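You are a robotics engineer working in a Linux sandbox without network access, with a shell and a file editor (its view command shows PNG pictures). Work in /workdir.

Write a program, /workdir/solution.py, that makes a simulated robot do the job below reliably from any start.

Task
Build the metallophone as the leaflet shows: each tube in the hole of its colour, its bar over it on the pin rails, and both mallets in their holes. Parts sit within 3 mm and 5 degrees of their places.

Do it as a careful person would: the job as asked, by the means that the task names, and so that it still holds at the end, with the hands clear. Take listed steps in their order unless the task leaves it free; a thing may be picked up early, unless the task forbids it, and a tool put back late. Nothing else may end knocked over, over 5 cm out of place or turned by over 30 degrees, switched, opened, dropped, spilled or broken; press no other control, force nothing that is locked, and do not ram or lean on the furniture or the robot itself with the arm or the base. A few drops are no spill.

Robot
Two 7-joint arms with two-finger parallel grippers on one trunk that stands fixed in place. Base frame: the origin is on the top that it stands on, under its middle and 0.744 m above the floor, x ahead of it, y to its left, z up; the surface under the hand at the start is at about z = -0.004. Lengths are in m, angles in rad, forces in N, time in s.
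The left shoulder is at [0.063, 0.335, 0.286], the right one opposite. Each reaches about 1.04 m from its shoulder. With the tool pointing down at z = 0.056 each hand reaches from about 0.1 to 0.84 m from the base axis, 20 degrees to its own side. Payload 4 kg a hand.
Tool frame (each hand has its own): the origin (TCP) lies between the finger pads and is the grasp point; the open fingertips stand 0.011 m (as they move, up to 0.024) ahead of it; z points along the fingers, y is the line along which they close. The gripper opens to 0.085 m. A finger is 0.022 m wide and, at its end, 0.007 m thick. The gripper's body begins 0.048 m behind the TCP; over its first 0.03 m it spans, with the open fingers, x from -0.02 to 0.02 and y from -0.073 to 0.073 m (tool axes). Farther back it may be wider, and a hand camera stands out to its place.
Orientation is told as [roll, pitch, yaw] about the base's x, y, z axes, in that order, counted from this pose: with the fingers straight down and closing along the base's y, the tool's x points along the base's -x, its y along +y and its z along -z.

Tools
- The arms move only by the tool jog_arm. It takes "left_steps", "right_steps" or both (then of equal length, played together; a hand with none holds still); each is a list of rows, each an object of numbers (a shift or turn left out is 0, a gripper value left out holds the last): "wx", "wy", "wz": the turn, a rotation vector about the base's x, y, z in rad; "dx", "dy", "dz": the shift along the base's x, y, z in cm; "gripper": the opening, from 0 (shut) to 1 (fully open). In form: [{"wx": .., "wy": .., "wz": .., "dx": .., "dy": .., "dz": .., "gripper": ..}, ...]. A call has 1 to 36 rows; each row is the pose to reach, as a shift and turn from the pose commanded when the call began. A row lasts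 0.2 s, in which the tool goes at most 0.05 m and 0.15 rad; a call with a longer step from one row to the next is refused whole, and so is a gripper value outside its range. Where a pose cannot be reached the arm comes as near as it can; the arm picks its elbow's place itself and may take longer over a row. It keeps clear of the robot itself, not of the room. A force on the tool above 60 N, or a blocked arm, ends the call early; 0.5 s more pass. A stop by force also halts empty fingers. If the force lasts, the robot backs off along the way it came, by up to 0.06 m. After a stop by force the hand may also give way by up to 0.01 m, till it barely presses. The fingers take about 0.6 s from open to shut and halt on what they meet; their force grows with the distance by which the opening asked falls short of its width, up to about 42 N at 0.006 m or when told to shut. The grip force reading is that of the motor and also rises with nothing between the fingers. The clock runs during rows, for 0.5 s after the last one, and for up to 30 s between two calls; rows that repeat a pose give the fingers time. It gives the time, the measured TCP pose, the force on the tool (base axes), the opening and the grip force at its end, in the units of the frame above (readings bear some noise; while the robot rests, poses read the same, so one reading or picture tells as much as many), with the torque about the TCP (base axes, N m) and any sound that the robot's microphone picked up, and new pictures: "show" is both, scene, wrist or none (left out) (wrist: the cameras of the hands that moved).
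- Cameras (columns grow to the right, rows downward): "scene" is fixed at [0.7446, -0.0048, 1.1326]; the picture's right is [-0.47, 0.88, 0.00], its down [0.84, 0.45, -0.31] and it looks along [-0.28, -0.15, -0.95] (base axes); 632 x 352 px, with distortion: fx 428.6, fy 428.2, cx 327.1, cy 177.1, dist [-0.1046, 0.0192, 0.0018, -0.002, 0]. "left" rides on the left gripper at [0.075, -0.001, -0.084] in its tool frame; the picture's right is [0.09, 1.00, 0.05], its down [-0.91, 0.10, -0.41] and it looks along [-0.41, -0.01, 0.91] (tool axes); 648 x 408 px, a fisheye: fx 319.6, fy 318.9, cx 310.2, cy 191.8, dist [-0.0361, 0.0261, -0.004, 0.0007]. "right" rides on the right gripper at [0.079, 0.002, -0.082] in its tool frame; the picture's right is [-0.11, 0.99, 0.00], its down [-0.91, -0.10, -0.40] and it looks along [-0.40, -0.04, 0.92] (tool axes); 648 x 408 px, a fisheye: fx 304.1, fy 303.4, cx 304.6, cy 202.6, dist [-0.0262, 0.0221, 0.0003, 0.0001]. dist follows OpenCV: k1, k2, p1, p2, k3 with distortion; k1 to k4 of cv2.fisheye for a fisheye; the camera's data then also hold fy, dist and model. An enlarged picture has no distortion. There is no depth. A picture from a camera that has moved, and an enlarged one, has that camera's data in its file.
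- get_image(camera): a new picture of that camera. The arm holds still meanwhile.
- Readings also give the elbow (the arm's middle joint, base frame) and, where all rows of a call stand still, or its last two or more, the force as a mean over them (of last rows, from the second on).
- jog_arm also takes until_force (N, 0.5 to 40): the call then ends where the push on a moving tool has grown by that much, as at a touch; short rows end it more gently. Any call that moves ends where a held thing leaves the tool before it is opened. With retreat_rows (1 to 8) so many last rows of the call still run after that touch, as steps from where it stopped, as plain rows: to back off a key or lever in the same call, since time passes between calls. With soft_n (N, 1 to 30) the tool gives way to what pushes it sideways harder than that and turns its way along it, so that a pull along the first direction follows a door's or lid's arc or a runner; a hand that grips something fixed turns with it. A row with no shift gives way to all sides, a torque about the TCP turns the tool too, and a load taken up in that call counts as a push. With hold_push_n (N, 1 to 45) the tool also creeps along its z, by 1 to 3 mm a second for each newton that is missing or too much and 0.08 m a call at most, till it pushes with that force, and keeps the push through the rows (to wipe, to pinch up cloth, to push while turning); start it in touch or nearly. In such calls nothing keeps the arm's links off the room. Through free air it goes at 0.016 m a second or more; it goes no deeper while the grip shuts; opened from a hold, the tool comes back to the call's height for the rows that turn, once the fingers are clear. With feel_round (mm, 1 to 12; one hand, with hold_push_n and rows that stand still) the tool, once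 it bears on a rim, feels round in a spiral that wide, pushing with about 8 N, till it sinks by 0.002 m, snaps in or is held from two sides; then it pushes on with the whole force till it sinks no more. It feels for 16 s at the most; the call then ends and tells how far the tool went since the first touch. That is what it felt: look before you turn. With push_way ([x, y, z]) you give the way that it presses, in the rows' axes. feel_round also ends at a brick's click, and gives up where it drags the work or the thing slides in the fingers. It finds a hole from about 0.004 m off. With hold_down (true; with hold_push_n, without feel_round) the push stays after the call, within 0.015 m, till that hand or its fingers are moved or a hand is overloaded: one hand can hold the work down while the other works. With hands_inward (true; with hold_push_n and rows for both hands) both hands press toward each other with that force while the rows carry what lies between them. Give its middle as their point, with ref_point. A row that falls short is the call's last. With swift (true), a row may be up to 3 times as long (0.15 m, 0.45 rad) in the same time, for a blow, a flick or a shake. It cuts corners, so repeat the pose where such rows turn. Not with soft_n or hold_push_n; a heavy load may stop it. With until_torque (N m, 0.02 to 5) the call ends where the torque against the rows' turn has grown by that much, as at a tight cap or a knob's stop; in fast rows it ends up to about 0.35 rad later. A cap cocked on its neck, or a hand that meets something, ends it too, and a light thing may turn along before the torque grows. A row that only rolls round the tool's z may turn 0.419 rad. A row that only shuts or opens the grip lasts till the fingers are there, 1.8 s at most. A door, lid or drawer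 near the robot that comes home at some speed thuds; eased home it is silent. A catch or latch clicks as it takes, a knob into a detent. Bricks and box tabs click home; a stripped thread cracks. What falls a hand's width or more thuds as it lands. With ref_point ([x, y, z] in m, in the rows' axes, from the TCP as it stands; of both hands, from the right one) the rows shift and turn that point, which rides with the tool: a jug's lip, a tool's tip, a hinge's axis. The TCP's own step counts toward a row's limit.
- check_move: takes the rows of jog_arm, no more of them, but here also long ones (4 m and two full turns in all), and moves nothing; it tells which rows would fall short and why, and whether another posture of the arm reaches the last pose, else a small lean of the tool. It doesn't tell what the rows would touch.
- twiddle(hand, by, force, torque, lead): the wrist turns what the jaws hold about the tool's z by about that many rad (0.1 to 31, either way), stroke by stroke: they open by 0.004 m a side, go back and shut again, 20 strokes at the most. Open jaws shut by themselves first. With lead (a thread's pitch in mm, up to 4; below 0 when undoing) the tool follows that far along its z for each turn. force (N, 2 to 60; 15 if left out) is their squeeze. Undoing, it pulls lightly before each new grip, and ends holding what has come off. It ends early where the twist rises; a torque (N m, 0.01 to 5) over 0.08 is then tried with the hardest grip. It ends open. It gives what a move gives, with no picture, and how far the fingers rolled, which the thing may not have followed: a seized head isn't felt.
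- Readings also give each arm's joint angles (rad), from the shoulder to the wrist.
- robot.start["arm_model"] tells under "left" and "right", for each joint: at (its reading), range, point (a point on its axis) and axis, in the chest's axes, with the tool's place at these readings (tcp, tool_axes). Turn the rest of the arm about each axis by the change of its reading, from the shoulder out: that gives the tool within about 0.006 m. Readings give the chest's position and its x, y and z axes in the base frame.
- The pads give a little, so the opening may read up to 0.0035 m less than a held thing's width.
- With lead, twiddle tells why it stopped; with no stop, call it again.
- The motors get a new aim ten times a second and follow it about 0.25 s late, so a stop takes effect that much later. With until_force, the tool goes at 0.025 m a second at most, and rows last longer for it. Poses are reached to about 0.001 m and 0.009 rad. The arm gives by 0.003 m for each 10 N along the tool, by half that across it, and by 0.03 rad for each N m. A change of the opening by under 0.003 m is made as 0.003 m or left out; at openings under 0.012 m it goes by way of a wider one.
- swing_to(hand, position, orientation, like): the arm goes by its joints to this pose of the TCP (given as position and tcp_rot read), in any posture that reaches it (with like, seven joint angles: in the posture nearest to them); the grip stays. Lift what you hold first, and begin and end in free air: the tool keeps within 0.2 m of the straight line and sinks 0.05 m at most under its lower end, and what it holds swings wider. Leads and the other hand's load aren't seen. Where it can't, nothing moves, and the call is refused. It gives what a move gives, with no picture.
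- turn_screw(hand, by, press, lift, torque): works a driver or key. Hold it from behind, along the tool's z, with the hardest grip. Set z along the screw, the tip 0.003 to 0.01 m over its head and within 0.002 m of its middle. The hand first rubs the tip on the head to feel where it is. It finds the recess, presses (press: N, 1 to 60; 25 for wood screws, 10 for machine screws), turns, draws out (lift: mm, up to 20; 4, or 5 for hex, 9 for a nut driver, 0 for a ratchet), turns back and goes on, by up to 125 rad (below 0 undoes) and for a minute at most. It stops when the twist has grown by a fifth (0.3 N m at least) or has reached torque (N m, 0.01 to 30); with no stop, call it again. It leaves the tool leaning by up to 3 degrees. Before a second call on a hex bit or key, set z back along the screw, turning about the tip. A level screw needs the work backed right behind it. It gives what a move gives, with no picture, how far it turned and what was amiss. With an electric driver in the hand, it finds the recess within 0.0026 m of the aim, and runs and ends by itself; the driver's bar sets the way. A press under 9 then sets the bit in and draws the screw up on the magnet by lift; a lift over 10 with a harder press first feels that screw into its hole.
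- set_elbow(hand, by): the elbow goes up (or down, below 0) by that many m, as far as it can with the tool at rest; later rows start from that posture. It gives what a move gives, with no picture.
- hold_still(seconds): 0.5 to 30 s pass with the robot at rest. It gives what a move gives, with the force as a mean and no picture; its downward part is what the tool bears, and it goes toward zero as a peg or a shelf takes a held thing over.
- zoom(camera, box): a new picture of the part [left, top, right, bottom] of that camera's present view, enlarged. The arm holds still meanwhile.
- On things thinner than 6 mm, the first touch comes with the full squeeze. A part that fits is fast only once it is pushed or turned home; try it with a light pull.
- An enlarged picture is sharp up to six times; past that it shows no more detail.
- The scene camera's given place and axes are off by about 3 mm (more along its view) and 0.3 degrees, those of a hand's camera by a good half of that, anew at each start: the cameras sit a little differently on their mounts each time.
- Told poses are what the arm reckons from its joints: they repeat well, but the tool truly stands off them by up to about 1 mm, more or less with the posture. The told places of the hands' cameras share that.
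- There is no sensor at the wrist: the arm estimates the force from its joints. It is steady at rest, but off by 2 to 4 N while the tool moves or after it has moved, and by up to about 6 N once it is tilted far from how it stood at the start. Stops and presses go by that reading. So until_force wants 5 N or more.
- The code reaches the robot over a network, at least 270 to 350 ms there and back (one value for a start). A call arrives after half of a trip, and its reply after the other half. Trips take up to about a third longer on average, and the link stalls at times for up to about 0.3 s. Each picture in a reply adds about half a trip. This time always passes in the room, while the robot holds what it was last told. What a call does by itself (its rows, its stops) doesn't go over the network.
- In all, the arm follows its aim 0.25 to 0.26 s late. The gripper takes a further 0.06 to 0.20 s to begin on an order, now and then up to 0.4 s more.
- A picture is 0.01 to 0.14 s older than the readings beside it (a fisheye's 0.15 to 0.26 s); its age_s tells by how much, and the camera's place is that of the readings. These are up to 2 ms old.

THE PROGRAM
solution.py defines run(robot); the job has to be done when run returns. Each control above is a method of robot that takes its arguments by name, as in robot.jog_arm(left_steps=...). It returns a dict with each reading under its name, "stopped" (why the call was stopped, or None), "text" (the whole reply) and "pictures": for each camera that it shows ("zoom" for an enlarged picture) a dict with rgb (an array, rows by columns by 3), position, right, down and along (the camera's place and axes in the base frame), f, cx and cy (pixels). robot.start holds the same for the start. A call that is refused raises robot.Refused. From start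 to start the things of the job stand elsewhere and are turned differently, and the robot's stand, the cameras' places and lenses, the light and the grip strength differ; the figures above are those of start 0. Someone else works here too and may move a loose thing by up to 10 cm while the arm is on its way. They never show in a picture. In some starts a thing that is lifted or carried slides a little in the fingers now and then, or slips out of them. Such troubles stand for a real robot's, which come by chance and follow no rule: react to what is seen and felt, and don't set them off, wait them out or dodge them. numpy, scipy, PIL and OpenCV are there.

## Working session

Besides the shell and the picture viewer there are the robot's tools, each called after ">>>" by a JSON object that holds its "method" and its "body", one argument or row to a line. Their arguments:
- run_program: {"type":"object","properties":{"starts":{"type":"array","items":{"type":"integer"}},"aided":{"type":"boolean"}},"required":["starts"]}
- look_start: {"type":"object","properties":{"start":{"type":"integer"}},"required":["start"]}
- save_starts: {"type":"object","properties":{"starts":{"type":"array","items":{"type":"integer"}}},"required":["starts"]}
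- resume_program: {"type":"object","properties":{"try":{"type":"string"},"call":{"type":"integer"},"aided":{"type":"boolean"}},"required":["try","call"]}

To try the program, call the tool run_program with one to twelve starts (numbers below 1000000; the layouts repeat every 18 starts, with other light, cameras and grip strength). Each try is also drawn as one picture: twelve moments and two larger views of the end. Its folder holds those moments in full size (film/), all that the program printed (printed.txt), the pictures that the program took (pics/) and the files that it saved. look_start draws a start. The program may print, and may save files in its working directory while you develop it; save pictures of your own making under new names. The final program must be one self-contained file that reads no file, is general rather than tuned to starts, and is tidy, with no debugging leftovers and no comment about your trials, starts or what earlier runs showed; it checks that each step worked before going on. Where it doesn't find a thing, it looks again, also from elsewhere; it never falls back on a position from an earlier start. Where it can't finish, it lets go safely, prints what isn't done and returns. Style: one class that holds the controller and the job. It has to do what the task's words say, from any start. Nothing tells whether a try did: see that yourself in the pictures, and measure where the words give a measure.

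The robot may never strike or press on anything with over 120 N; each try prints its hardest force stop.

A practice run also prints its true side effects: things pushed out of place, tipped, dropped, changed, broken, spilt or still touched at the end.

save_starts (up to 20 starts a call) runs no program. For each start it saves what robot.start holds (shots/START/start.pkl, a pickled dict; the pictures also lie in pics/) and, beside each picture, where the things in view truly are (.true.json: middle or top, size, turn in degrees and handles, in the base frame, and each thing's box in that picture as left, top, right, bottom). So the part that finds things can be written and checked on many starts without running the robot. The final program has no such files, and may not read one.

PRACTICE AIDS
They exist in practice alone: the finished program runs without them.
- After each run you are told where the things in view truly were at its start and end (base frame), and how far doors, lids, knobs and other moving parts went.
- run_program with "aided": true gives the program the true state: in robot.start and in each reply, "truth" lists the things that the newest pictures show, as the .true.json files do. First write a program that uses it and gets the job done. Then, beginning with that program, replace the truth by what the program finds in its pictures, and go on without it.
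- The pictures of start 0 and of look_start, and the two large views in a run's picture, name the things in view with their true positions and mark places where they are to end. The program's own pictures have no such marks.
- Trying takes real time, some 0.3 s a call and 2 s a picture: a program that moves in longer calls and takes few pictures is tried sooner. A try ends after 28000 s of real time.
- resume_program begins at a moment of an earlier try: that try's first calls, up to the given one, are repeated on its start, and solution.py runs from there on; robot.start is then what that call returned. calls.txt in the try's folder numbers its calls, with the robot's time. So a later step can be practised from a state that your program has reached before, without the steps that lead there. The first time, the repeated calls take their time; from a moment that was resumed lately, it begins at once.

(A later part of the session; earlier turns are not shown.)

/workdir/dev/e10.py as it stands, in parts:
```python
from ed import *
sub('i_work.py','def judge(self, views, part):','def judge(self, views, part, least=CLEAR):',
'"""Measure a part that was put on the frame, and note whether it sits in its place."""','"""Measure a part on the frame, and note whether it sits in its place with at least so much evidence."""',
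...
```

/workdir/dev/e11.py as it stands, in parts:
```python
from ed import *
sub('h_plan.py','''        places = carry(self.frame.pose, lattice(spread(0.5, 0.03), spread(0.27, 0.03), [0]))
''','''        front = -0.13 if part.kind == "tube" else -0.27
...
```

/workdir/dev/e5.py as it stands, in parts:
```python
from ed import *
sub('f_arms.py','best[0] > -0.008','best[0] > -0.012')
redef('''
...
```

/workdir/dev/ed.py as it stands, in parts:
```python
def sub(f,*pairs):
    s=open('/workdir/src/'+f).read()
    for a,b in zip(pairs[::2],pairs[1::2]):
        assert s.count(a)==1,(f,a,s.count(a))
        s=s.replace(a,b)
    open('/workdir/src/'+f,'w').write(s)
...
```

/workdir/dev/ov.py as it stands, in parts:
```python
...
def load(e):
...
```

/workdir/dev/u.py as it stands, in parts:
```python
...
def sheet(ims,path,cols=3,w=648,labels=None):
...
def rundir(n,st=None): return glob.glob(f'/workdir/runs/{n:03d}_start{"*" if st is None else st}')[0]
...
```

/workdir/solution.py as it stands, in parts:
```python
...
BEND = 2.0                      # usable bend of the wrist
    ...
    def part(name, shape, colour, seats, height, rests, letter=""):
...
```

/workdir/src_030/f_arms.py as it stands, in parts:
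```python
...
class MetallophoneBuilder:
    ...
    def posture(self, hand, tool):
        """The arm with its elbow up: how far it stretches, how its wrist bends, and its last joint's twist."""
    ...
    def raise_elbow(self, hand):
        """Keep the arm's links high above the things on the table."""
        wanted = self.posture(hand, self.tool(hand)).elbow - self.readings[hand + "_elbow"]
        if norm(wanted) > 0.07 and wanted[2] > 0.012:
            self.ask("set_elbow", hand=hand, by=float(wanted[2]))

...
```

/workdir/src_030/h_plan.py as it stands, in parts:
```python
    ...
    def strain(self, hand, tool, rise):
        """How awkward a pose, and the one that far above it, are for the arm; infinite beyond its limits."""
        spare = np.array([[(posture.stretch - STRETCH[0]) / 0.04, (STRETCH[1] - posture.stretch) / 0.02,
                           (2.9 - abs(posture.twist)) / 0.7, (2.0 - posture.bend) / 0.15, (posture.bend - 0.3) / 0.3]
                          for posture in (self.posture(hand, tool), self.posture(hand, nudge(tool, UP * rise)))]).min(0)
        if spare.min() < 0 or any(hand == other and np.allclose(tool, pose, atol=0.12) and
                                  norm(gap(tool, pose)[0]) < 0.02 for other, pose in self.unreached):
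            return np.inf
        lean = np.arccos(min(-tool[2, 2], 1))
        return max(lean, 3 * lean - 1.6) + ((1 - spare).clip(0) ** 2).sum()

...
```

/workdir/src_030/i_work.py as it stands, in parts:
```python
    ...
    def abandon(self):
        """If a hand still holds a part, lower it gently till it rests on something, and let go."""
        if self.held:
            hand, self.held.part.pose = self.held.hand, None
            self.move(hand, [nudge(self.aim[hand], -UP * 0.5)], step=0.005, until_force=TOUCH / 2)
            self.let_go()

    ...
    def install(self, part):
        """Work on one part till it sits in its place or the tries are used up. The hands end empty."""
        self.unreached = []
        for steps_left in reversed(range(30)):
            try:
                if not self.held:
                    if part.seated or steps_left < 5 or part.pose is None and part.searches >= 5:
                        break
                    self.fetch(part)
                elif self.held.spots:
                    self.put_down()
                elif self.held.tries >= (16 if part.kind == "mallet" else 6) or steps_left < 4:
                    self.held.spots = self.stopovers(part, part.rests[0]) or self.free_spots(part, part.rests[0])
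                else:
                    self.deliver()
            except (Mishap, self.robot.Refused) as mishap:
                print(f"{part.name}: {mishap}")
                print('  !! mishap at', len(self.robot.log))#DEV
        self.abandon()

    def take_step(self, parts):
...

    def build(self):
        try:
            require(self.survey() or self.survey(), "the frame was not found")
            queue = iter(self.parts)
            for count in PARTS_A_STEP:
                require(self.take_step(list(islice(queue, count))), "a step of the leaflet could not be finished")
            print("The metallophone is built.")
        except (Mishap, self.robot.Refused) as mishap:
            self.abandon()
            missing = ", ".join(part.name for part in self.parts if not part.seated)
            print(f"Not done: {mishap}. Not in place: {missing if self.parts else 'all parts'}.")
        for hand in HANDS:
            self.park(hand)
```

```bash
cd /workdir/dev && cat > /tmp/e.py <<'E'
from ed import *
sub('f_arms.py','by=float(wanted[2]))','by=min(float(wanted[2]), 0.4))')
sub('i_work.py','''        except (Mishap, self.robot.Refused) as mishap:
            self.abandon()
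            missing = ", ".join(part.name for part in self.parts if not part.seated)
            print(f"Not done: {mishap}. Not in place: {missing if self.parts else 'all parts'}.")
''','''        except Exception as trouble:
            self.abandon()
            missing = ", ".join(part.name for part in self.parts if not part.seated)
            print(f"Not done: {trouble}. Not in place: {missing if self.parts else 'all parts'}.")
''','''    def build(self):
''','''    def build(self):
        """Do the whole job. Whatever stops it, the hands end empty and clear."""
''')
sub('h_plan.py','(2.0 - posture.bend) / 0.15','(BEND - posture.bend) / 0.15')
E
PYTHONPATH=. python3 /tmp/e.py && ./mk.sh && python3 smoke.py 27 142 && ./mk.sh final && cd .. && awk 'length>120{print FILENAME": "FNR}' solution.py; grep -n -E 'DEV|open\(|pickle|print\(|self\.(note|show|keep|dbg)|robot\.log|truth' solution.py; python3 - <<'E'
import ast,re,collections
s=open('/workdir/solution.py').read();t=ast.parse(s)
w=collections.Counter(re.findall(r'\w+',s))
names=[n.name for n in ast.walk(t) if isinstance(n,(ast.FunctionDef,ast.ClassDef))]+[n.id for n in ast.walk(t) if isinstance(n,ast.Name) and n.id.isupper()]+[a.asname or a.name for n in ast.walk(t) if isinstance(n,(ast.Import,ast.ImportFrom)) for a in n.names]
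print('unused',[n for n in set(names) if w[n]<2])
for f in ast.walk(t):
    if isinstance(f,ast.FunctionDef):
        st={n.id for n in ast.walk(f) if isinstance(n,ast.Name) and isinstance(n.ctx,ast.Store)}|{a.arg for a in f.args.args};ld={n.id for n in ast.walk(f) if isinstance(n,ast.Name) and isinstance(n.ctx,ast.Load)}
        if st-ld-{'_','self'}: print(f.name,st-ld-{'_','self'})
E
tail -8 solution.py; grep -n -A3 '^$' solution.py | awk -F'[:-]' '{if($2==""){c++}else{c=0}; if(c==3)print "3 blank at",$1}' | head
```

```text
1997 solution.py
559 560 The metallophone is built.
1922 solution.py
655:def footprint(shape, rest):
672:    points, ways, paint = footprint(shape, rest)
1891:                print(f"{part.name}: {mishap}")
1912:            print("The metallophone is built.")
1916:            print(f"Not done: {trouble}. Not in place: {missing if self.parts else 'all parts'}.")
unused ['__init__']
            missing = ", ".join(part.name for part in self.parts if not part.seated)
            print(f"Not done: {trouble}. Not in place: {missing if self.parts else 'all parts'}.")
        for hand in HANDS:
            self.park(hand)


def run(robot):
    MetallophoneBuilder(robot).build()
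3 blank at 64
3 blank at 74
3 blank at 85
3 blank at 136
3 blank at 142
3 blank at 168
3 blank at 186
3 blank at 196
3 blank at 207
3 blank at 223
```

```bash
cd /workdir && python3 -c "
s=open('solution.py').read();print(s.count('\n\n\n\n'), 'recorder' in s, '_DROP' in s)"; rm -rf src_031; cp -r src src_031; md5sum solution.py; ls runs | sed 's/.*start//' | sort -n | uniq | tail -4
```

```text
0 False False
77662aba30cb11169f0cfdde3a0c8f30  solution.py
168
174
175
176
```

>>> {"method": "run_program", "body": {
  "starts": [180,181,182,183,184,185,186,187,188,189,190,191]
}}

```text
start 180: the program ran to its end; ended at 1697 s after 906 calls; force stops 0; side effects: none; picture: runs/031_start180/film.png
truly, at the start (base frame, m): red resonator tube middle [0.521, -0.355, 0.037], turned 132.0 degrees; red tone bar middle [0.139, 0.148, 0.011], turned -147.0 degrees; orange resonator tube middle [0.072, 0.057, 0.032], turned 102.0 degrees; orange tone bar middle [0.292, 0.245, 0.011], turned -150.0 degrees; yellow resonator tube middle [0.601, -0.414, 0.028], turned 108.0 degrees; yellow tone bar middle [0.731, -0.352, 0.011], turned -120.0 degrees; green resonator tube middle [0.559, -0.311, 0.026], turned 99.0 degrees; green tone bar middle [0.774, -0.309, 0.011], turned 55.0 degrees; teal resonator tube middle [0.137, -0.118, 0.023], turned 106.0 degrees; teal tone bar middle [0.193, 0.177, 0.011], turned -153.0 degrees; blue resonator tube middle [0.142, 0.019, 0.02], turned 104.0 degrees; blue tone bar middle [0.246, 0.211, 0.011], turned -163.0 degrees; purple resonator tube middle [0.195, -0.054, 0.017], turned 119.0 degrees; purple tone bar middle [0.816, -0.261, 0.011], turned 36.0 degrees; pink resonator tube middle [0.666, -0.509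, 0.016], turned 125.0 degrees; pink tone bar middle [0.692, -0.395, 0.011], turned 49.0 degrees
truly, at the end (base frame, m): red resonator tube middle [0.51, -0.231, 0.065], turned 149.0 degrees; red tone bar middle [0.509, -0.231, 0.118], turned 135.0 degrees; orange resonator tube middle [0.484, -0.205, 0.069], turned 41.0 degrees; orange tone bar middle [0.483, -0.205, 0.118], turned 135.0 degrees; yellow resonator tube middle [0.459, -0.179, 0.073], turned 137.0 degrees; yellow tone bar middle [0.458, -0.178, 0.118], turned 135.0 degrees; green resonator tube middle [0.431, -0.153, 0.075], turned 133.0 degrees; green tone bar middle [0.432, -0.152, 0.118], turned 135.0 degrees; teal resonator tube middle [0.405, -0.126, 0.078], turned -135.0 degrees; teal tone bar middle [0.405, -0.126, 0.118], turned 135.0 degrees; blue resonator tube middle [0.38, -0.099, 0.081], turned 45.0 degrees; blue tone bar middle [0.379, -0.1, 0.118], turned 134.0 degrees; purple resonator tube middle [0.353, -0.074, 0.084], turned 136.0 degrees; purple tone bar middle [0.353, -0.073, 0.118], turned 135.0 degrees; pink resonator tube middle [0.328, -0.047, 0.085], turned -137.0 degrees; pink tone bar middle [0.327, -0.047, 0.118], turned 135.0 degrees
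orange tube: it slipped out of the fingers
orange tube: it slipped out of the fingers
pink tube: it is no longer where it was seen
red bar: it slipped out of the fingers
The metallophone is built.

start 181: the program ran to its end; ended at 1316 s after 744 calls; force stops 0; side effects: none; picture: runs/031_start181/film.png
truly, at the start (base frame, m): red resonator tube middle [0.196, -0.159, 0.04], turned 100.0 degrees; red tone bar middle [0.774, -0.348, 0.015], turned 53.0 degrees; orange resonator tube middle [0.203, 0.025, 0.036], turned 127.0 degrees; orange tone bar middle [0.736, -0.39, 0.015], turned -136.0 degrees; yellow resonator tube middle [0.027, 0.077, 0.032], turned 126.0 degrees; yellow tone bar middle [0.254, 0.15, 0.015], turned 38.0 degrees; green resonator tube middle [0.176, -0.08, 0.03], turned 134.0 degrees; green tone bar middle [0.21, 0.114, 0.015], turned 40.0 degrees; teal resonator tube middle [0.593, -0.359, 0.027], turned 151.0 degrees; teal tone bar middle [0.338, 0.244, 0.015], turned -137.0 degrees; blue resonator tube middle [0.752, -0.506, 0.024], turned 137.0 degrees; blue tone bar middle [0.817, -0.312, 0.015], turned 53.0 degrees; purple resonator tube middle [0.539, -0.446, 0.021], turned 133.0 degrees; purple tone bar middle [0.297, 0.195, 0.015], turned 47.0 degrees; pink resonator tube middle [0.604, -0.481, 0.02], turned 114.0 degrees; pink tone bar middle [0.686, -0.432, 0.015], turned -130.0 degrees
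truly, at the end (base frame, m): red resonator tube middle [0.537, -0.262, 0.068], turned 27.0 degrees; red tone bar middle [0.537, -0.262, 0.122], turned 132.0 degrees; orange resonator tube middle [0.513, -0.234, 0.073], turned 45.0 degrees; orange tone bar middle [0.513, -0.235, 0.122], turned 131.0 degrees; yellow resonator tube middle [0.488, -0.207, 0.077], turned 43.0 degrees; yellow tone bar middle [0.489, -0.207, 0.122], turned 131.0 degrees; green resonator tube middle [0.463, -0.179, 0.079], turned 74.0 degrees; green tone bar middle [0.464, -0.179, 0.122], turned 131.0 degrees; teal resonator tube middle [0.438, -0.151, 0.082], turned -177.0 degrees; teal tone bar middle [0.44, -0.151, 0.122], turned 132.0 degrees; blue resonator tube middle [0.414, -0.124, 0.085], turned 133.0 degrees; blue tone bar middle [0.415, -0.123, 0.122], turned 132.0 degrees; purple resonator tube middle [0.389, -0.095, 0.088], turned 176.0 degrees; purple tone bar middle [0.391, -0.095, 0.122], turned 131.0 degrees; pink resonator tube middle [0.365, -0.068, 0.089], turned 164.0 degrees; pink tone bar middle [0.366, -0.068, 0.122], turned 132.0 degrees
blue tube: it is no longer where it was seen
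second rail: it did not go in
The metallophone is built.

start 182: the program ran to its end; ended at 1340 s after 747 calls; force stops 0; side effects: none; picture: runs/031_start182/film.png
truly, at the start (base frame, m): red resonator tube middle [0.33, -0.065, 0.037], turned 74.0 degrees; red tone bar middle [0.562, -0.075, 0.011], turned -2.0 degrees; orange resonator tube middle [0.27, 0.593, 0.032], turned 92.0 degrees; orange tone bar middle [0.512, 0.661, 0.011], turned 177.0 degrees; yellow resonator tube middle [0.328, -0.128, 0.028], turned 51.0 degrees; yellow tone bar middle [0.507, -0.068, 0.011], turned -10.0 degrees; green resonator tube middle [0.135, 0.625, 0.026], turned 133.0 degrees; green tone bar middle [0.345, 0.605, 0.011], turned 15.0 degrees; teal resonator tube middle [0.179, 0.424, 0.023], turned 65.0 degrees; teal tone bar middle [0.456, 0.642, 0.011], turned 4.0 degrees; blue resonator tube middle [0.311, 0.012, 0.02], turned 64.0 degrees; blue tone bar middle [0.627, -0.082, 0.011], turned 2.0 degrees; purple resonator tube middle [0.189, 0.524, 0.017], turned 110.0 degrees; purple tone bar middle [0.394, 0.622, 0.011], turned -172.0 degrees; pink resonator tube middle [0.359, -0.195, 0.016], turned 71.0 degrees; pink tone bar middle [0.445, -0.058, 0.011], turned -174.0 degrees
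truly, at the end (base frame, m): red resonator tube middle [0.403, 0.114, 0.065], turned 105.0 degrees; red tone bar middle [0.402, 0.116, 0.118], turned 100.0 degrees; orange resonator tube middle [0.396, 0.151, 0.07], turned 30.0 degrees; orange tone bar middle [0.395, 0.152, 0.118], turned 100.0 degrees; yellow resonator tube middle [0.39, 0.188, 0.074], turned 99.0 degrees; yellow tone bar middle [0.389, 0.188, 0.118], turned 100.0 degrees; green resonator tube middle [0.383, 0.225, 0.076], turned 12.0 degrees; green tone bar middle [0.382, 0.225, 0.118], turned 100.0 degrees; teal resonator tube middle [0.376, 0.261, 0.079], turned -35.0 degrees; teal tone bar middle [0.377, 0.261, 0.118], turned 100.0 degrees; blue resonator tube middle [0.37, 0.298, 0.082], turned 106.0 degrees; blue tone bar middle [0.37, 0.299, 0.118], turned 100.0 degrees; purple resonator tube middle [0.363, 0.335, 0.085], turned 8.0 degrees; purple tone bar middle [0.363, 0.335, 0.118], turned 100.0 degrees; pink resonator tube middle [0.358, 0.371, 0.086], turned 113.0 degrees; pink tone bar middle [0.356, 0.372, 0.118], turned 100.0 degrees
red bar: it slipped out of the fingers
blue bar: it slipped out of the fingers
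The metallophone is built.

start 183: the program ran to its end; ended at 999 s after 573 calls; force stops 0; side effects: none; picture: runs/031_start183/film.png
truly, at the start (base frame, m): red resonator tube middle [0.25, 0.364, 0.033], turned 80.0 degrees; red tone bar middle [0.603, 0.461, 0.008], turned -47.0 degrees; orange resonator tube middle [0.338, -0.091, 0.029], turned 50.0 degrees; orange tone bar middle [0.464, -0.163, 0.008], turned -8.0 degrees; yellow resonator tube middle [0.34, -0.248, 0.025], turned 93.0 degrees; yellow tone bar middle [0.481, 0.563, 0.008], turned -34.0 degrees; green resonator tube middle [0.312, -0.129, 0.023], turned 115.0 degrees; green tone bar middle [0.522, 0.529, 0.008], turned -28.0 degrees; teal resonator tube middle [0.342, -0.182, 0.02], turned 84.0 degrees; teal tone bar middle [0.574, -0.173, 0.008], turned 179.0 degrees; blue resonator tube middle [0.312, 0.354, 0.017], turned 89.0 degrees; blue tone bar middle [0.517, -0.163, 0.008], turned 171.0 degrees; purple resonator tube middle [0.368, 0.489, 0.014], turned 93.0 degrees; purple tone bar middle [0.559, 0.494, 0.008], turned -34.0 degrees; pink resonator tube middle [0.275, 0.539, 0.013], turned 76.0 degrees; pink tone bar middle [0.415, -0.16, 0.008], turned -14.0 degrees
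truly, at the end (base frame, m): red resonator tube middle [0.405, 0.042, 0.06], turned 53.0 degrees; red tone bar middle [0.406, 0.042, 0.111], turned 84.0 degrees; orange resonator tube middle [0.409, 0.077, 0.064], turned 82.0 degrees; orange tone bar middle [0.409, 0.078, 0.111], turned 84.0 degrees; yellow resonator tube middle [0.413, 0.113, 0.068], turned 121.0 degrees; yellow tone bar middle [0.413, 0.112, 0.111], turned 84.0 degrees; green resonator tube middle [0.416, 0.148, 0.07], turned 149.0 degrees; green tone bar middle [0.417, 0.148, 0.111], turned 84.0 degrees; teal resonator tube middle [0.42, 0.183, 0.073], turned 132.0 degrees; teal tone bar middle [0.421, 0.183, 0.111], turned 84.0 degrees; blue resonator tube middle [0.424, 0.219, 0.076], turned 151.0 degrees; blue tone bar middle [0.424, 0.219, 0.111], turned 84.0 degrees; purple resonator tube middle [0.428, 0.254, 0.079], turned 46.0 degrees; purple tone bar middle [0.428, 0.254, 0.111], turned 84.0 degrees; pink resonator tube middle [0.431, 0.289, 0.08], turned 58.0 degrees; pink tone bar middle [0.432, 0.289, 0.111], turned 85.0 degrees
The metallophone is built.

start 184: the program ran to its end; ended at 1102 s after 553 calls; force stops 0; side effects: none; picture: runs/031_start184/film.png
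truly, at the start (base frame, m): red resonator tube middle [0.424, -0.472, 0.037], turned 101.0 degrees; red tone bar middle [0.615, -0.406, 0.009], turned 29.0 degrees; orange resonator tube middle [0.148, -0.063, 0.033], turned 167.0 degrees; orange tone bar middle [0.231, 0.108, 0.009], turned -149.0 degrees; yellow resonator tube middle [0.108, 0.201, 0.028], turned 145.0 degrees; yellow tone bar middle [0.665, -0.376, 0.009], turned -151.0 degrees; green resonator tube middle [0.185, -0.027, 0.026], turned 124.0 degrees; green tone bar middle [0.568, -0.438, 0.009], turned -151.0 degrees; teal resonator tube middle [0.61, -0.538, 0.023], turned 93.0 degrees; teal tone bar middle [0.373, 0.213, 0.009], turned 52.0 degrees; blue resonator tube middle [0.36, -0.313, 0.02], turned 74.0 degrees; blue tone bar middle [0.278, 0.147, 0.009], turned -150.0 degrees; purple resonator tube middle [0.115, 0.011, 0.017], turned 133.0 degrees; purple tone bar middle [0.329, 0.173, 0.009], turned 39.0 degrees; pink resonator tube middle [0.528, -0.535, 0.016], turned 111.0 degrees; pink tone bar middle [0.716, -0.338, 0.009], turned -156.0 degrees
truly, at the end (base frame, m): red resonator tube middle [0.483, -0.286, 0.067], turned 117.0 degrees; red tone bar middle [0.615, -0.406, 0.009], turned 29.0 degrees; orange resonator tube middle [0.462, -0.252, 0.072], turned 100.0 degrees; orange tone bar middle [0.231, 0.108, 0.009], turned -149.0 degrees; yellow resonator tube middle [0.442, -0.219, 0.076], turned 72.0 degrees; yellow tone bar middle [0.665, -0.376, 0.009], turned -151.0 degrees; green resonator tube middle [0.422, -0.186, 0.078], turned 163.0 degrees; green tone bar middle [0.568, -0.438, 0.009], turned -151.0 degrees; teal resonator tube middle [0.402, -0.152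, 0.081], turned 151.0 degrees; teal tone bar middle [0.373, 0.213, 0.009], turned 52.0 degrees; blue resonator tube middle [0.366, -0.211, 0.02], turned 64.0 degrees; blue tone bar middle [0.278, 0.147, 0.009], turned -150.0 degrees; purple resonator tube middle [0.361, -0.086, 0.088], turned 59.0 degrees; purple tone bar middle [0.329, 0.173, 0.009], turned 39.0 degrees; pink resonator tube middle [0.341, -0.053, 0.089], turned -178.0 degrees; pink tone bar middle [0.716, -0.338, 0.009], turned -156.0 degrees
blue tube: it is no longer where it was seen
blue tube: it is nowhere to be seen
blue tube: what was taken for it is something else
blue tube: what was taken for it is something else
blue tube: what was taken for it is something else
blue tube: it is nowhere to be seen
Not done: a step of the leaflet could not be finished. Not in place: blue tube, first rail, second rail, red bar, orange bar, yellow bar, green bar, teal bar, blue bar, purple bar, pink bar, first mallet, second mallet.

start 185: the program ran to its end; ended at 1107 s after 613 calls; force stops 0; side effects: none; picture: runs/031_start185/film.png
truly, at the start (base frame, m): red resonator tube middle [0.581, -0.419, 0.034], turned 122.0 degrees; red tone bar middle [0.24, 0.15, 0.009], turned 26.0 degrees; orange resonator tube middle [0.509, -0.39, 0.03], turned 112.0 degrees; orange tone bar middle [0.732, -0.3, 0.009], turned 22.0 degrees; yellow resonator tube middle [0.128, -0.032, 0.026], turned 124.0 degrees; yellow tone bar middle [0.401, 0.204, 0.009], turned 27.0 degrees; green resonator tube middle [0.222, -0.122, 0.024], turned 150.0 degrees; green tone bar middle [0.688, -0.333, 0.009], turned -150.0 degrees; teal resonator tube middle [0.087, 0.069, 0.021], turned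 175.0 degrees; teal tone bar middle [0.291, 0.17, 0.009], turned 30.0 degrees; blue resonator tube middle [0.705, -0.514, 0.018], turned 143.0 degrees; blue tone bar middle [0.634, -0.358, 0.009], turned -154.0 degrees; purple resonator tube middle [0.64, -0.475, 0.015], turned 111.0 degrees; purple tone bar middle [0.348, 0.189, 0.009], turned -144.0 degrees; pink resonator tube middle [0.171, -0.076, 0.014], turned 150.0 degrees; pink tone bar middle [0.787, -0.263, 0.009], turned 46.0 degrees
truly, at the end (base frame, m): red resonator tube middle [0.533, -0.248, 0.062], turned 135.0 degrees; red tone bar middle [0.533, -0.248, 0.114], turned 129.0 degrees; orange resonator tube middle [0.509, -0.22, 0.066], turned 129.0 degrees; orange tone bar middle [0.51, -0.22, 0.114], turned 129.0 degrees; yellow resonator tube middle [0.486, -0.192, 0.07], turned 63.0 degrees; yellow tone bar middle [0.487, -0.192, 0.114], turned 129.0 degrees; green resonator tube middle [0.463, -0.164, 0.072], turned 151.0 degrees; green tone bar middle [0.463, -0.164, 0.114], turned 129.0 degrees; teal resonator tube middle [0.441, -0.136, 0.075], turned 97.0 degrees; teal tone bar middle [0.441, -0.136, 0.114], turned 129.0 degrees; blue resonator tube middle [0.417, -0.108, 0.078], turned -161.0 degrees; blue tone bar middle [0.417, -0.108, 0.114], turned 130.0 degrees; purple resonator tube middle [0.394, -0.08, 0.081], turned 171.0 degrees; purple tone bar middle [0.394, -0.08, 0.114], turned 129.0 degrees; pink resonator tube middle [0.371, -0.051, 0.082], turned 165.0 degrees; pink tone bar middle [0.372, -0.052, 0.114], turned 129.0 degrees
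The metallophone is built.

start 186: the program ran to its end; ended at 997 s after 590 calls; force stops 0; side effects: none; picture: runs/031_start186/film.png
truly, at the start (base frame, m): red resonator tube middle [0.59, -0.448, 0.03], turned 176.0 degrees; red tone bar middle [0.221, 0.108, 0.006], turned -139.0 degrees; orange resonator tube middle [0.698, -0.488, 0.026], turned 138.0 degrees; orange tone bar middle [0.336, 0.216, 0.006], turned -144.0 degrees; yellow resonator tube middle [0.085, 0.03, 0.022], turned -180.0 degrees; yellow tone bar middle [0.719, -0.338, 0.006], turned -164.0 degrees; green resonator tube middle [0.485, -0.383, 0.02], turned 135.0 degrees; green tone bar middle [0.815, -0.29, 0.006], turned 25.0 degrees; teal resonator tube middle [0.121, -0.058, 0.017], turned 132.0 degrees; teal tone bar middle [0.302, 0.181, 0.006], turned -141.0 degrees; blue resonator tube middle [0.073, 0.147, 0.014], turned 154.0 degrees; blue tone bar middle [0.767, -0.314, 0.006], turned -158.0 degrees; purple resonator tube middle [0.643, -0.262, 0.011], turned 150.0 degrees; purple tone bar middle [0.262, 0.142, 0.006], turned 32.0 degrees; pink resonator tube middle [0.215, -0.016, 0.01], turned 139.0 degrees; pink tone bar middle [0.672, -0.368, 0.006], turned -167.0 degrees
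truly, at the end (base frame, m): red resonator tube middle [0.543, -0.22, 0.057], turned -160.0 degrees; red tone bar middle [0.542, -0.219, 0.109], turned 140.0 degrees; orange resonator tube middle [0.515, -0.197, 0.062], turned 165.0 degrees; orange tone bar middle [0.515, -0.196, 0.109], turned 139.0 degrees; yellow resonator tube middle [0.488, -0.173, 0.066], turned 106.0 degrees; yellow tone bar middle [0.489, -0.173, 0.109], turned 140.0 degrees; green resonator tube middle [0.461, -0.15, 0.068], turned -180.0 degrees; green tone bar middle [0.46, -0.15, 0.109], turned 140.0 degrees; teal resonator tube middle [0.433, -0.127, 0.071], turned 88.0 degrees; teal tone bar middle [0.434, -0.126, 0.109], turned 140.0 degrees; blue resonator tube middle [0.406, -0.104, 0.074], turned 75.0 degrees; blue tone bar middle [0.406, -0.103, 0.109], turned 140.0 degrees; purple resonator tube middle [0.378, -0.081, 0.076], turned 166.0 degrees; purple tone bar middle [0.379, -0.08, 0.109], turned 139.0 degrees; pink resonator tube middle [0.351, -0.057, 0.077], turned 141.0 degrees; pink tone bar middle [0.352, -0.057, 0.109], turned 139.0 degrees
The metallophone is built.

start 187: the program ran to its end; ended at 1340 s after 718 calls; force stops 0; side effects: none; picture: runs/031_start187/film.png
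truly, at the start (base frame, m): red resonator tube middle [0.602, -0.373, 0.044], turned 148.0 degrees; red tone bar middle [0.248, 0.107, 0.015], turned -131.0 degrees; orange resonator tube middle [0.665, -0.322, 0.039], turned 140.0 degrees; orange tone bar middle [0.366, 0.225, 0.015], turned -128.0 degrees; yellow resonator tube middle [0.238, 0.0, 0.035], turned 135.0 degrees; yellow tone bar middle [0.793, -0.405, 0.015], turned -110.0 degrees; green resonator tube middle [0.202, -0.16, 0.033], turned 168.0 degrees; green tone bar middle [0.795, -0.347, 0.015], turned 75.0 degrees; teal resonator tube middle [0.161, -0.104, 0.03], turned 160.0 degrees; teal tone bar middle [0.29, 0.143, 0.015], turned 49.0 degrees; blue resonator tube middle [0.183, 0.073, 0.026], turned 166.0 degrees; blue tone bar middle [0.807, -0.291, 0.015], turned -98.0 degrees; purple resonator tube middle [0.714, -0.496, 0.023], turned 123.0 degrees; purple tone bar middle [0.782, -0.459, 0.015], turned 67.0 degrees; pink resonator tube middle [0.68, -0.454, 0.022], turned -170.0 degrees; pink tone bar middle [0.324, 0.186, 0.015], turned -131.0 degrees
truly, at the end (base frame, m): red resonator tube middle [0.581, -0.256, 0.075], turned 149.0 degrees; red tone bar middle [0.248, 0.107, 0.015], turned -131.0 degrees; orange resonator tube middle [0.552, -0.228, 0.079], turned 139.0 degrees; orange tone bar middle [0.366, 0.225, 0.015], turned -128.0 degrees; yellow resonator tube middle [0.523, -0.2, 0.084], turned 74.0 degrees; yellow tone bar middle [0.793, -0.405, 0.015], turned -110.0 degrees; green resonator tube middle [0.494, -0.172, 0.086], turned 118.0 degrees; green tone bar middle [0.795, -0.347, 0.015], turned 75.0 degrees; teal resonator tube middle [0.169, -0.136,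 0.03], turned -75.0 degrees; teal tone bar middle [0.29, 0.143, 0.015], turned 49.0 degrees; blue resonator tube middle [0.438, -0.116, 0.092], turned 107.0 degrees; blue tone bar middle [0.807, -0.291, 0.015], turned -98.0 degrees; purple resonator tube middle [0.408, -0.089, 0.096], turned 172.0 degrees; purple tone bar middle [0.782, -0.459, 0.015], turned 67.0 degrees; pink resonator tube middle [0.38, -0.06, 0.097], turned -120.0 degrees; pink tone bar middle [0.324, 0.186, 0.015], turned -131.0 degrees
teal tube: it slipped out of the fingers
teal tube: it slipped out of the fingers
teal tube: it is no longer where it was seen
teal tube: the arm could not get there
teal tube: what was taken for it is something else
teal tube: what was taken for it is something else
teal tube: what was taken for it is something else
teal tube: what was taken for it is something else
Not done: a step of the leaflet could not be finished. Not in place: teal tube, first rail, second rail, red bar, orange bar, yellow bar, green bar, teal bar, blue bar, purple bar, pink bar, first mallet, second mallet.

start 188: the program ran to its end; ended at 1104 s after 657 calls; force stops 0; side effects: none; picture: runs/031_start188/film.png
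truly, at the start (base frame, m): red resonator tube middle [0.174, -0.072, 0.035], turned 120.0 degrees; red tone bar middle [0.273, 0.135, 0.012], turned -133.0 degrees; orange resonator tube middle [0.782, -0.483, 0.031], turned 155.0 degrees; orange tone bar middle [0.741, -0.279, 0.012], turned -119.0 degrees; yellow resonator tube middle [0.229, -0.125, 0.027], turned 139.0 degrees; yellow tone bar middle [0.767, -0.228, 0.012], turned 62.0 degrees; green resonator tube middle [0.752, -0.404, 0.025], turned 122.0 degrees; green tone bar middle [0.241, 0.086, 0.012], turned -122.0 degrees; teal resonator tube middle [0.66, -0.395, 0.022], turned 158.0 degrees; teal tone bar middle [0.344, 0.227, 0.012], turned 41.0 degrees; blue resonator tube middle [0.171, -0.004, 0.02], turned 124.0 degrees; blue tone bar middle [0.304, 0.182, 0.012], turned -146.0 degrees; purple resonator tube middle [0.077, -0.045, 0.017], turned 136.0 degrees; purple tone bar middle [0.796, -0.171, 0.012], turned 42.0 degrees; pink resonator tube middle [0.604, -0.337, 0.016], turned 165.0 degrees; pink tone bar middle [0.72, -0.333, 0.012], turned -116.0 degrees
truly, at the end (base frame, m): red resonator tube middle [0.562, -0.209, 0.061], turned 75.0 degrees; red tone bar middle [0.562, -0.21, 0.111], turned 141.0 degrees; orange resonator tube middle [0.536, -0.188, 0.065], turned -134.0 degrees; orange tone bar middle [0.536, -0.188, 0.111], turned 141.0 degrees; yellow resonator tube middle [0.509, -0.166, 0.069], turned 120.0 degrees; yellow tone bar middle [0.509, -0.166, 0.111], turned 141.0 degrees; green resonator tube middle [0.483, -0.144, 0.071], turned 151.0 degrees; green tone bar middle [0.482, -0.144, 0.111], turned 140.0 degrees; teal resonator tube middle [0.456, -0.122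, 0.074], turned -170.0 degrees; teal tone bar middle [0.456, -0.121, 0.111], turned 141.0 degrees; blue resonator tube middle [0.429, -0.101, 0.076], turned 141.0 degrees; blue tone bar middle [0.429, -0.1, 0.111], turned 141.0 degrees; purple resonator tube middle [0.402, -0.078, 0.079], turned 167.0 degrees; purple tone bar middle [0.402, -0.078, 0.111], turned 140.0 degrees; pink resonator tube middle [0.376, -0.056, 0.08], turned -128.0 degrees; pink tone bar middle [0.376, -0.056, 0.111], turned 141.0 degrees
pink tube: it is no longer where it was seen
The metallophone is built.

start 189: the program ran to its end; ended at 1142 s after 641 calls; force stops 0; side effects: none; picture: runs/031_start189/film.png
truly, at the start (base frame, m): red resonator tube middle [0.116, -0.051, 0.041], turned 109.0 degrees; red tone bar middle [0.328, 0.151, 0.013], turned -147.0 degrees; orange resonator tube middle [0.105, 0.085, 0.036], turned 100.0 degrees; orange tone bar middle [0.649, -0.469, 0.013], turned 21.0 degrees; yellow resonator tube middle [0.529, -0.661, 0.032], turned 88.0 degrees; yellow tone bar middle [0.189, 0.059, 0.013], turned 34.0 degrees; green resonator tube middle [0.06, -0.062, 0.03], turned 125.0 degrees; green tone bar middle [0.708, -0.458, 0.013], turned 23.0 degrees; teal resonator tube middle [0.469, -0.603, 0.027], turned 106.0 degrees; teal tone bar middle [0.277, 0.115, 0.013], turned -139.0 degrees; blue resonator tube middle [0.395, -0.553, 0.024], turned 84.0 degrees; blue tone bar middle [0.237, 0.086, 0.013], turned -145.0 degrees; purple resonator tube middle [0.253, -0.039, 0.021], turned 107.0 degrees; purple tone bar middle [0.595, -0.491, 0.013], turned 17.0 degrees; pink resonator tube middle [0.468, -0.501, 0.02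], turned 125.0 degrees; pink tone bar middle [0.539, -0.5, 0.013], turned -153.0 degrees
truly, at the end (base frame, m): red resonator tube middle [0.444, -0.353, 0.07], turned 4.0 degrees; red tone bar middle [0.443, -0.353, 0.125], turned 120.0 degrees; orange resonator tube middle [0.425, -0.319, 0.075], turned -17.0 degrees; orange tone bar middle [0.424, -0.32, 0.125], turned 120.0 degrees; yellow resonator tube middle [0.405, -0.287, 0.079], turned 117.0 degrees; yellow tone bar middle [0.405, -0.287, 0.125], turned 120.0 degrees; green resonator tube middle [0.386, -0.253, 0.081], turned -127.0 degrees; green tone bar middle [0.386, -0.254, 0.125], turned 120.0 degrees; teal resonator tube middle [0.366, -0.22, 0.084], turned 135.0 degrees; teal tone bar middle [0.366, -0.22, 0.125], turned 120.0 degrees; blue resonator tube middle [0.347, -0.187, 0.087], turned 134.0 degrees; blue tone bar middle [0.347, -0.187, 0.125], turned 120.0 degrees; purple resonator tube middle [0.328, -0.154, 0.09], turned 125.0 degrees; purple tone bar middle [0.328, -0.154, 0.125], turned 120.0 degrees; pink resonator tube middle [0.309, -0.121, 0.091], turned 151.0 degrees; pink tone bar middle [0.309, -0.121, 0.125], turned 120.0 degrees
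The metallophone is built.

start 190: the program ran to its end; ended at 1040 s after 608 calls; force stops 0; side effects: none; picture: runs/031_start190/film.png
truly, at the start (base frame, m): red resonator tube middle [0.14, -0.135, 0.039], turned 149.0 degrees; red tone bar middle [0.303, 0.262, 0.014], turned 57.0 degrees; orange resonator tube middle [0.448, -0.41, 0.035], turned 104.0 degrees; orange tone bar middle [0.76, -0.318, 0.014], turned 41.0 degrees; yellow resonator tube middle [0.595, -0.372, 0.031], turned 134.0 degrees; yellow tone bar middle [0.167, 0.136, 0.014], turned -124.0 degrees; green resonator tube middle [0.561, -0.422, 0.029], turned 143.0 degrees; green tone bar middle [0.72, -0.363, 0.014], turned 47.0 degrees; teal resonator tube middle [0.632, -0.266, 0.026], turned 163.0 degrees; teal tone bar middle [0.253, 0.219, 0.014], turned -139.0 degrees; blue resonator tube middle [0.078, 0.087, 0.023], turned 112.0 degrees; blue tone bar middle [0.807, -0.281, 0.014], turned 34.0 degrees; purple resonator tube middle [0.087, -0.03, 0.02], turned 146.0 degrees; purple tone bar middle [0.212, 0.18, 0.014], turned 48.0 degrees; pink resonator tube middle [0.197, 0.027, 0.019], turned 116.0 degrees; pink tone bar middle [0.856, -0.238, 0.014], turned -152.0 degrees
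truly, at the end (base frame, m): red resonator tube middle [0.527, -0.204, 0.067], turned -166.0 degrees; red tone bar middle [0.529, -0.204, 0.119], turned 136.0 degrees; orange resonator tube middle [0.502, -0.179, 0.071], turned 135.0 degrees; orange tone bar middle [0.502, -0.179, 0.119], turned 137.0 degrees; yellow resonator tube middle [0.475, -0.154, 0.075], turned 150.0 degrees; yellow tone bar middle [0.476, -0.154, 0.119], turned 136.0 degrees; green resonator tube middle [0.449, -0.129, 0.077], turned 174.0 degrees; green tone bar middle [0.449, -0.13, 0.119], turned 137.0 degrees; teal resonator tube middle [0.423, -0.104, 0.08], turned 176.0 degrees; teal tone bar middle [0.423, -0.104, 0.119], turned 137.0 degrees; blue resonator tube middle [0.396, -0.079, 0.083], turned 56.0 degrees; blue tone bar middle [0.396, -0.079, 0.119], turned 137.0 degrees; purple resonator tube middle [0.37, -0.054, 0.086], turned 160.0 degrees; purple tone bar middle [0.37, -0.054, 0.119], turned 136.0 degrees; pink resonator tube middle [0.344, -0.029, 0.087], turned 88.0 degrees; pink tone bar middle [0.344, -0.029, 0.119], turned 136.0 degrees
second rail: it did not go in
The metallophone is built.

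start 191: the program ran to its end; ended at 1205 s after 638 calls; force stops 0; side effects: none; picture: runs/031_start191/film.png
truly, at the start (base frame, m): red resonator tube middle [0.403, -0.381, 0.038], turned 93.0 degrees; red tone bar middle [0.531, -0.258, 0.009], turned 0.0 degrees; orange resonator tube middle [0.407, -0.332, 0.033], turned 90.0 degrees; orange tone bar middle [0.547, 0.394, 0.009], turned -167.0 degrees; yellow resonator tube middle [0.169, 0.289, 0.029], turned 94.0 degrees; yellow tone bar middle [0.362, 0.4, 0.009], turned -179.0 degrees; green resonator tube middle [0.194, 0.475, 0.027], turned 130.0 degrees; green tone bar middle [0.417, 0.396, 0.009], turned -178.0 degrees; teal resonator tube middle [0.257, 0.277, 0.024], turned 104.0 degrees; teal tone bar middle [0.586, -0.251, 0.009], turned 180.0 degrees; blue resonator tube middle [0.377, -0.213, 0.02], turned 114.0 degrees; blue tone bar middle [0.649, -0.236, 0.009], turned -164.0 degrees; purple resonator tube middle [0.246, 0.365, 0.017], turned 96.0 degrees; purple tone bar middle [0.481, 0.4, 0.009], turned 177.0 degrees; pink resonator tube middle [0.362, -0.259, 0.016], turned 78.0 degrees; pink tone bar middle [0.467, -0.274, 0.009], turned -2.0 degrees
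truly, at the end (base frame, m): red resonator tube middle [0.431, -0.091, 0.068], turned 120.0 degrees; red tone bar middle [0.432, -0.09, 0.125], turned 100.0 degrees; orange resonator tube middle [0.425, -0.052, 0.073], turned 120.0 degrees; orange tone bar middle [0.423, -0.052, 0.125], turned 100.0 degrees; yellow resonator tube middle [0.417, -0.012, 0.077], turned 48.0 degrees; yellow tone bar middle [0.417, -0.012, 0.125], turned 100.0 degrees; green resonator tube middle [0.41, 0.027, 0.079], turned 9.0 degrees; green tone bar middle [0.409, 0.028, 0.125], turned 100.0 degrees; teal resonator tube middle [0.403, 0.066, 0.083], turned 72.0 degrees; teal tone bar middle [0.402, 0.065, 0.125], turned 100.0 degrees; blue resonator tube middle [0.395, 0.105, 0.086], turned 143.0 degrees; blue tone bar middle [0.396, 0.105, 0.125], turned 100.0 degrees; purple resonator tube middle [0.388, 0.144, 0.089], turned 68.0 degrees; purple tone bar middle [0.388, 0.144, 0.125], turned 101.0 degrees; pink resonator tube middle [0.381, 0.184, 0.09], turned 124.0 degrees; pink tone bar middle [0.382, 0.183, 0.125], turned 101.0 degrees
The metallophone is built.
```

```bash
cd /workdir && cat dev/u.py | head -70; ls runs/031_start187 runs/031_start187/pics | head -20; grep -n -i -E 'left the tool|thud|stop' runs/031_start187/calls.txt | head; sed -n 1,6p runs/031_start187/calls.txt | cut -c1-200
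```

```text
import json,glob,pickle,numpy as np,cv2
def truth(i):
    T={}
    for c in ['scene','left','right']:
        for t in json.load(open(f'/workdir/shots/{i}/pics/000_{c}.true.json'))['things']: T[t['name']]=t
    return T
def start(i): return pickle.load(open(f'/workdir/shots/{i}/start.pkl','rb'))
def loadpic(path):
    p=json.load(open(path[:-4]+'.json')); p['rgb']=cv2.imread(path)[:,:,::-1].copy(); return p
def ray(p,uv):
    uv=np.array(uv,float).reshape(-1,1,2)
    K=np.array([[p['f'],0,p['cx']],[0,p.get('fy',p['f']),p['cy']],[0,0,1]])
    m=p.get('model')
    if m=='fisheye': n=cv2.fisheye.undistortPoints(uv,K,np.array(p['dist'],float))
    else: n=cv2.undistortPoints(uv,K,np.array(p.get('dist',[0,0,0,0,0]),float))
    n=n.reshape(-1,2); R=np.array([p['right'],p['down'],p['along']],float)
    d=np.c_[n,np.ones(len(n))]@R
    return d/np.linalg.norm(d,axis=1)[:,None]
def onz(p,uv,z):
    d=ray(p,uv); o=np.array(p['position']); return o+d*((z-o[2])/d[:,2])[:,None]
def tri(obs):
    A=np.zeros((3,3));b=np.zeros(3)
    for p,uv in obs:
        d=ray(p,uv)[0];M=np.eye(3)-np.outer(d,d);A+=M;b+=M@np.array(p['position'])
    return np.linalg.solve(A,b)
def sheet(ims,path,cols=3,w=648,labels=None):
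    out=[]
    for k,im in enumerate(ims):
        im=np.ascontiguousarray(im)
        if im.ndim==2: im=np.dstack([im]*3)
        im=cv2.resize(im,(w,int(round(im.shape[0]*w/im.shape[1]))),interpolation=cv2.INTER_AREA if w<im.shape[1] else cv2.INTER_CUBIC)
        if labels is not None: cv2.putText(im,str(labels[k]),(4,16),0,0.55,(255,255,255),1)
        out.append(im)
    rows=[]
    for i in range(0,len(out),cols):
        r=out[i:i+cols];h=max(x.shape[0] for x in r)
        r=[np.pad(x,((0,h-x.shape[0]),(0,0),(0,0))) for x in r]+[np.zeros((h,w,3),np.uint8)]*(cols-len(r))
        rows.append(np.hstack(r))
    cv2.imwrite(path,np.vstack(rows)[:,:,::-1])
class Done(Exception): pass
class Replay:
    class Refused(Exception): pass
    def __init__(s,run):
        s.dir=run; s.log=pickle.load(open(run+'/log.pkl','rb')); s.at=0
        fs=sorted([f for f in glob.glob(run+'/pics/*.png') if '/000_' not in f],key=lambda f:int(f.split('/')[-1].split('_')[0]))
        s.files={}; k=0
        for i,e in enumerate(s.log):
            if i and isinstance(e[2],dict):
                for c in e[2]['pictures']: s.files[i,c]=fs[k]; k+=1
        for c in s.log[0][2]['pictures']: s.files[0,c]=f'{run}/pics/000_{c}.png'
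        s.start=s.reply(0)
    def reply(s,i):
        r=dict(s.log[i][2]); r['pictures']={c:dict(p,rgb=cv2.imread(s.files[i,c])[:,:,::-1].copy()) for c,p in r['pictures'].items()}
        return r
    def __getattr__(s,name):
        def call(**kw):
            s.at+=1
            if s.at>=len(s.log): raise Done('end of log')
            if s.log[s.at][0]!=name: raise Done(f'diverged at {s.at}: {name} vs {s.log[s.at][0]}')
            if isinstance(s.log[s.at][2],str): raise s.Refused(s.log[s.at][2])
            return s.reply(s.at)
        return call
SURVEYS={int(d.split('start')[-1]):d for d in glob.glob('/workdir/runs/00[56]_*')}
SURVEYS=dict(sorted(SURVEYS.items()))
def rundir(n,st=None): return glob.glob(f'/workdir/runs/{n:03d}_start{"*" if st is None else st}')[0]
np.set_printoptions(precision=4,suppress=True,linewidth=200)
def draw(view,things,scale=1,others=()):
    import sol
    im=np.clip(view.rgb*1.3*(0.5+0.5*view.mask[...,None]),0,255).astype(np.uint8)
    if scale!=1: im=cv2.resize(im,None,fx=scale,fy=scale,interpolation=cv2.INTER_CUBIC)
runs/031_start187:
calls.txt
film
film.png
pics
printed.txt
solution.py

runs/031_start187/pics:
000_left.json
000_left.png
000_right.json
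000_right.png
000_scene.json
000_scene.png
008_scene.json
008_scene.png
012_right.json
012_right.png
016_right.json
1 0.3 s check_move
2 5.1 s jog_arm
3 5.3 s check_move
4 7.3 s jog_arm
5 10.3 s swing_to
6 10.6 s get_image
```

View /workdir/runs/031_start187/film.png

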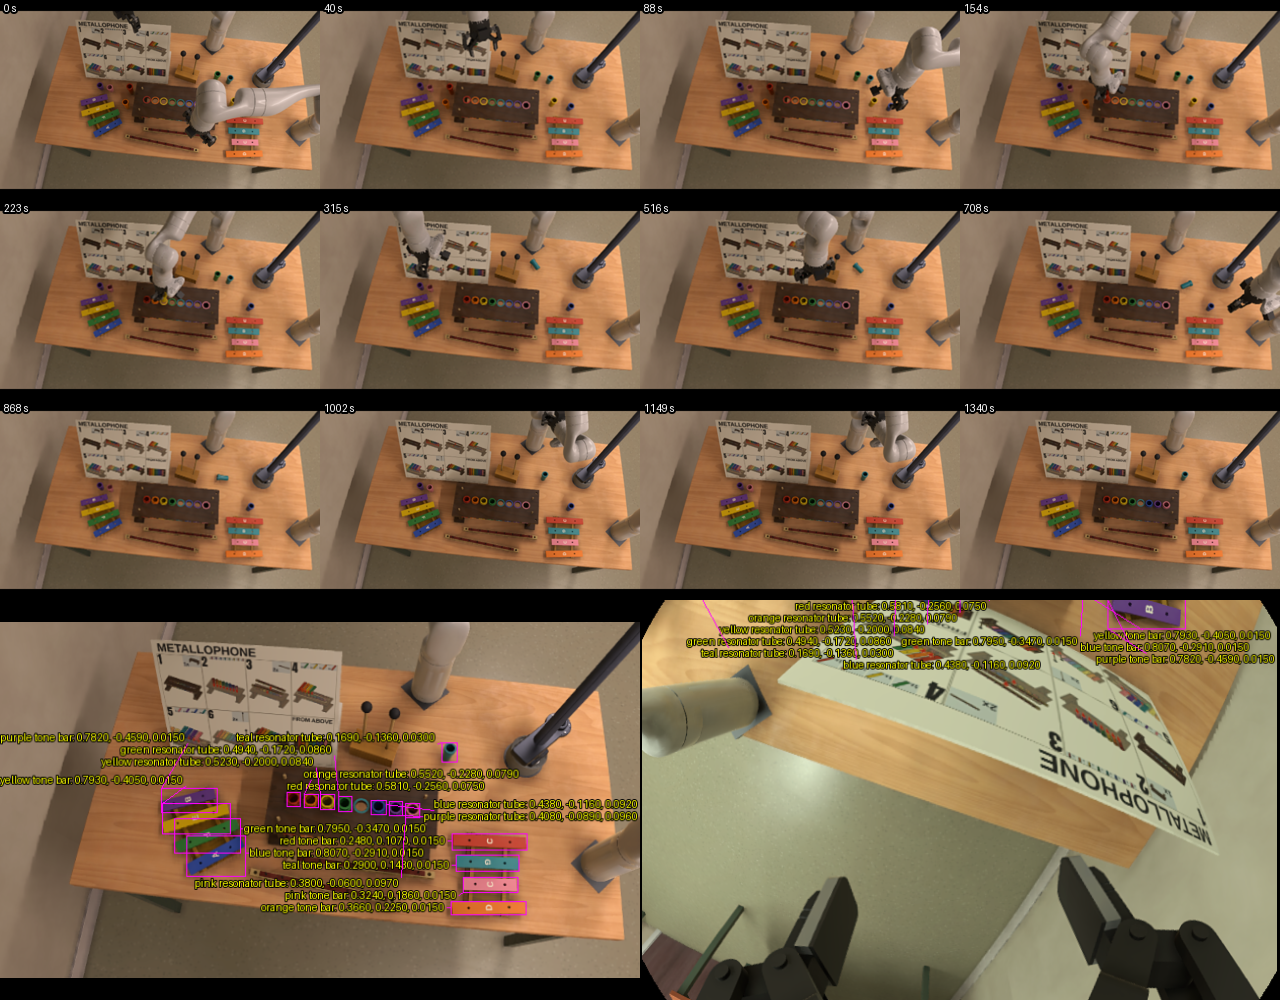

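```bash
cd /workdir/dev && cat > zs.py <<'E'
# zs.py RUN START t0 t1 [cols w step]: the hand zooms of a try between two robot times
import sys
from u import *
d=rundir(int(sys.argv[1]),int(sys.argv[2]));t0,t1=map(float,sys.argv[3:5]);cols,w,step=map(int,(sys.argv[5:]+['6','220','1'][len(sys.argv[5:]):]))
calls=[l.split() for l in open(d+'/calls.txt')];pc=[c for c in calls if c[3] in('get_image','zoom')]
fs=sorted([f for f in glob.glob(d+'/pics/*.png') if '/000_' not in f],key=lambda f:int(f.split('/')[-1].split('_')[0]))
sel=[(c,f) for c,f in zip(pc,fs) if t0<=float(c[1])<=t1 and c[3]=='zoom' and json.load(open(f[:-4]+'.json'))['position'][2]<0.9][::step]
sheet([cv2.imread(f)[:,:,::-1] for c,f in sel],'../v/s.png',cols,w,[c[0]+' '+c[1] for c,f in sel]);print(len(sel))
E
python3 zs.py 31 187 235 1200 8 190 1
```

```text
39
```

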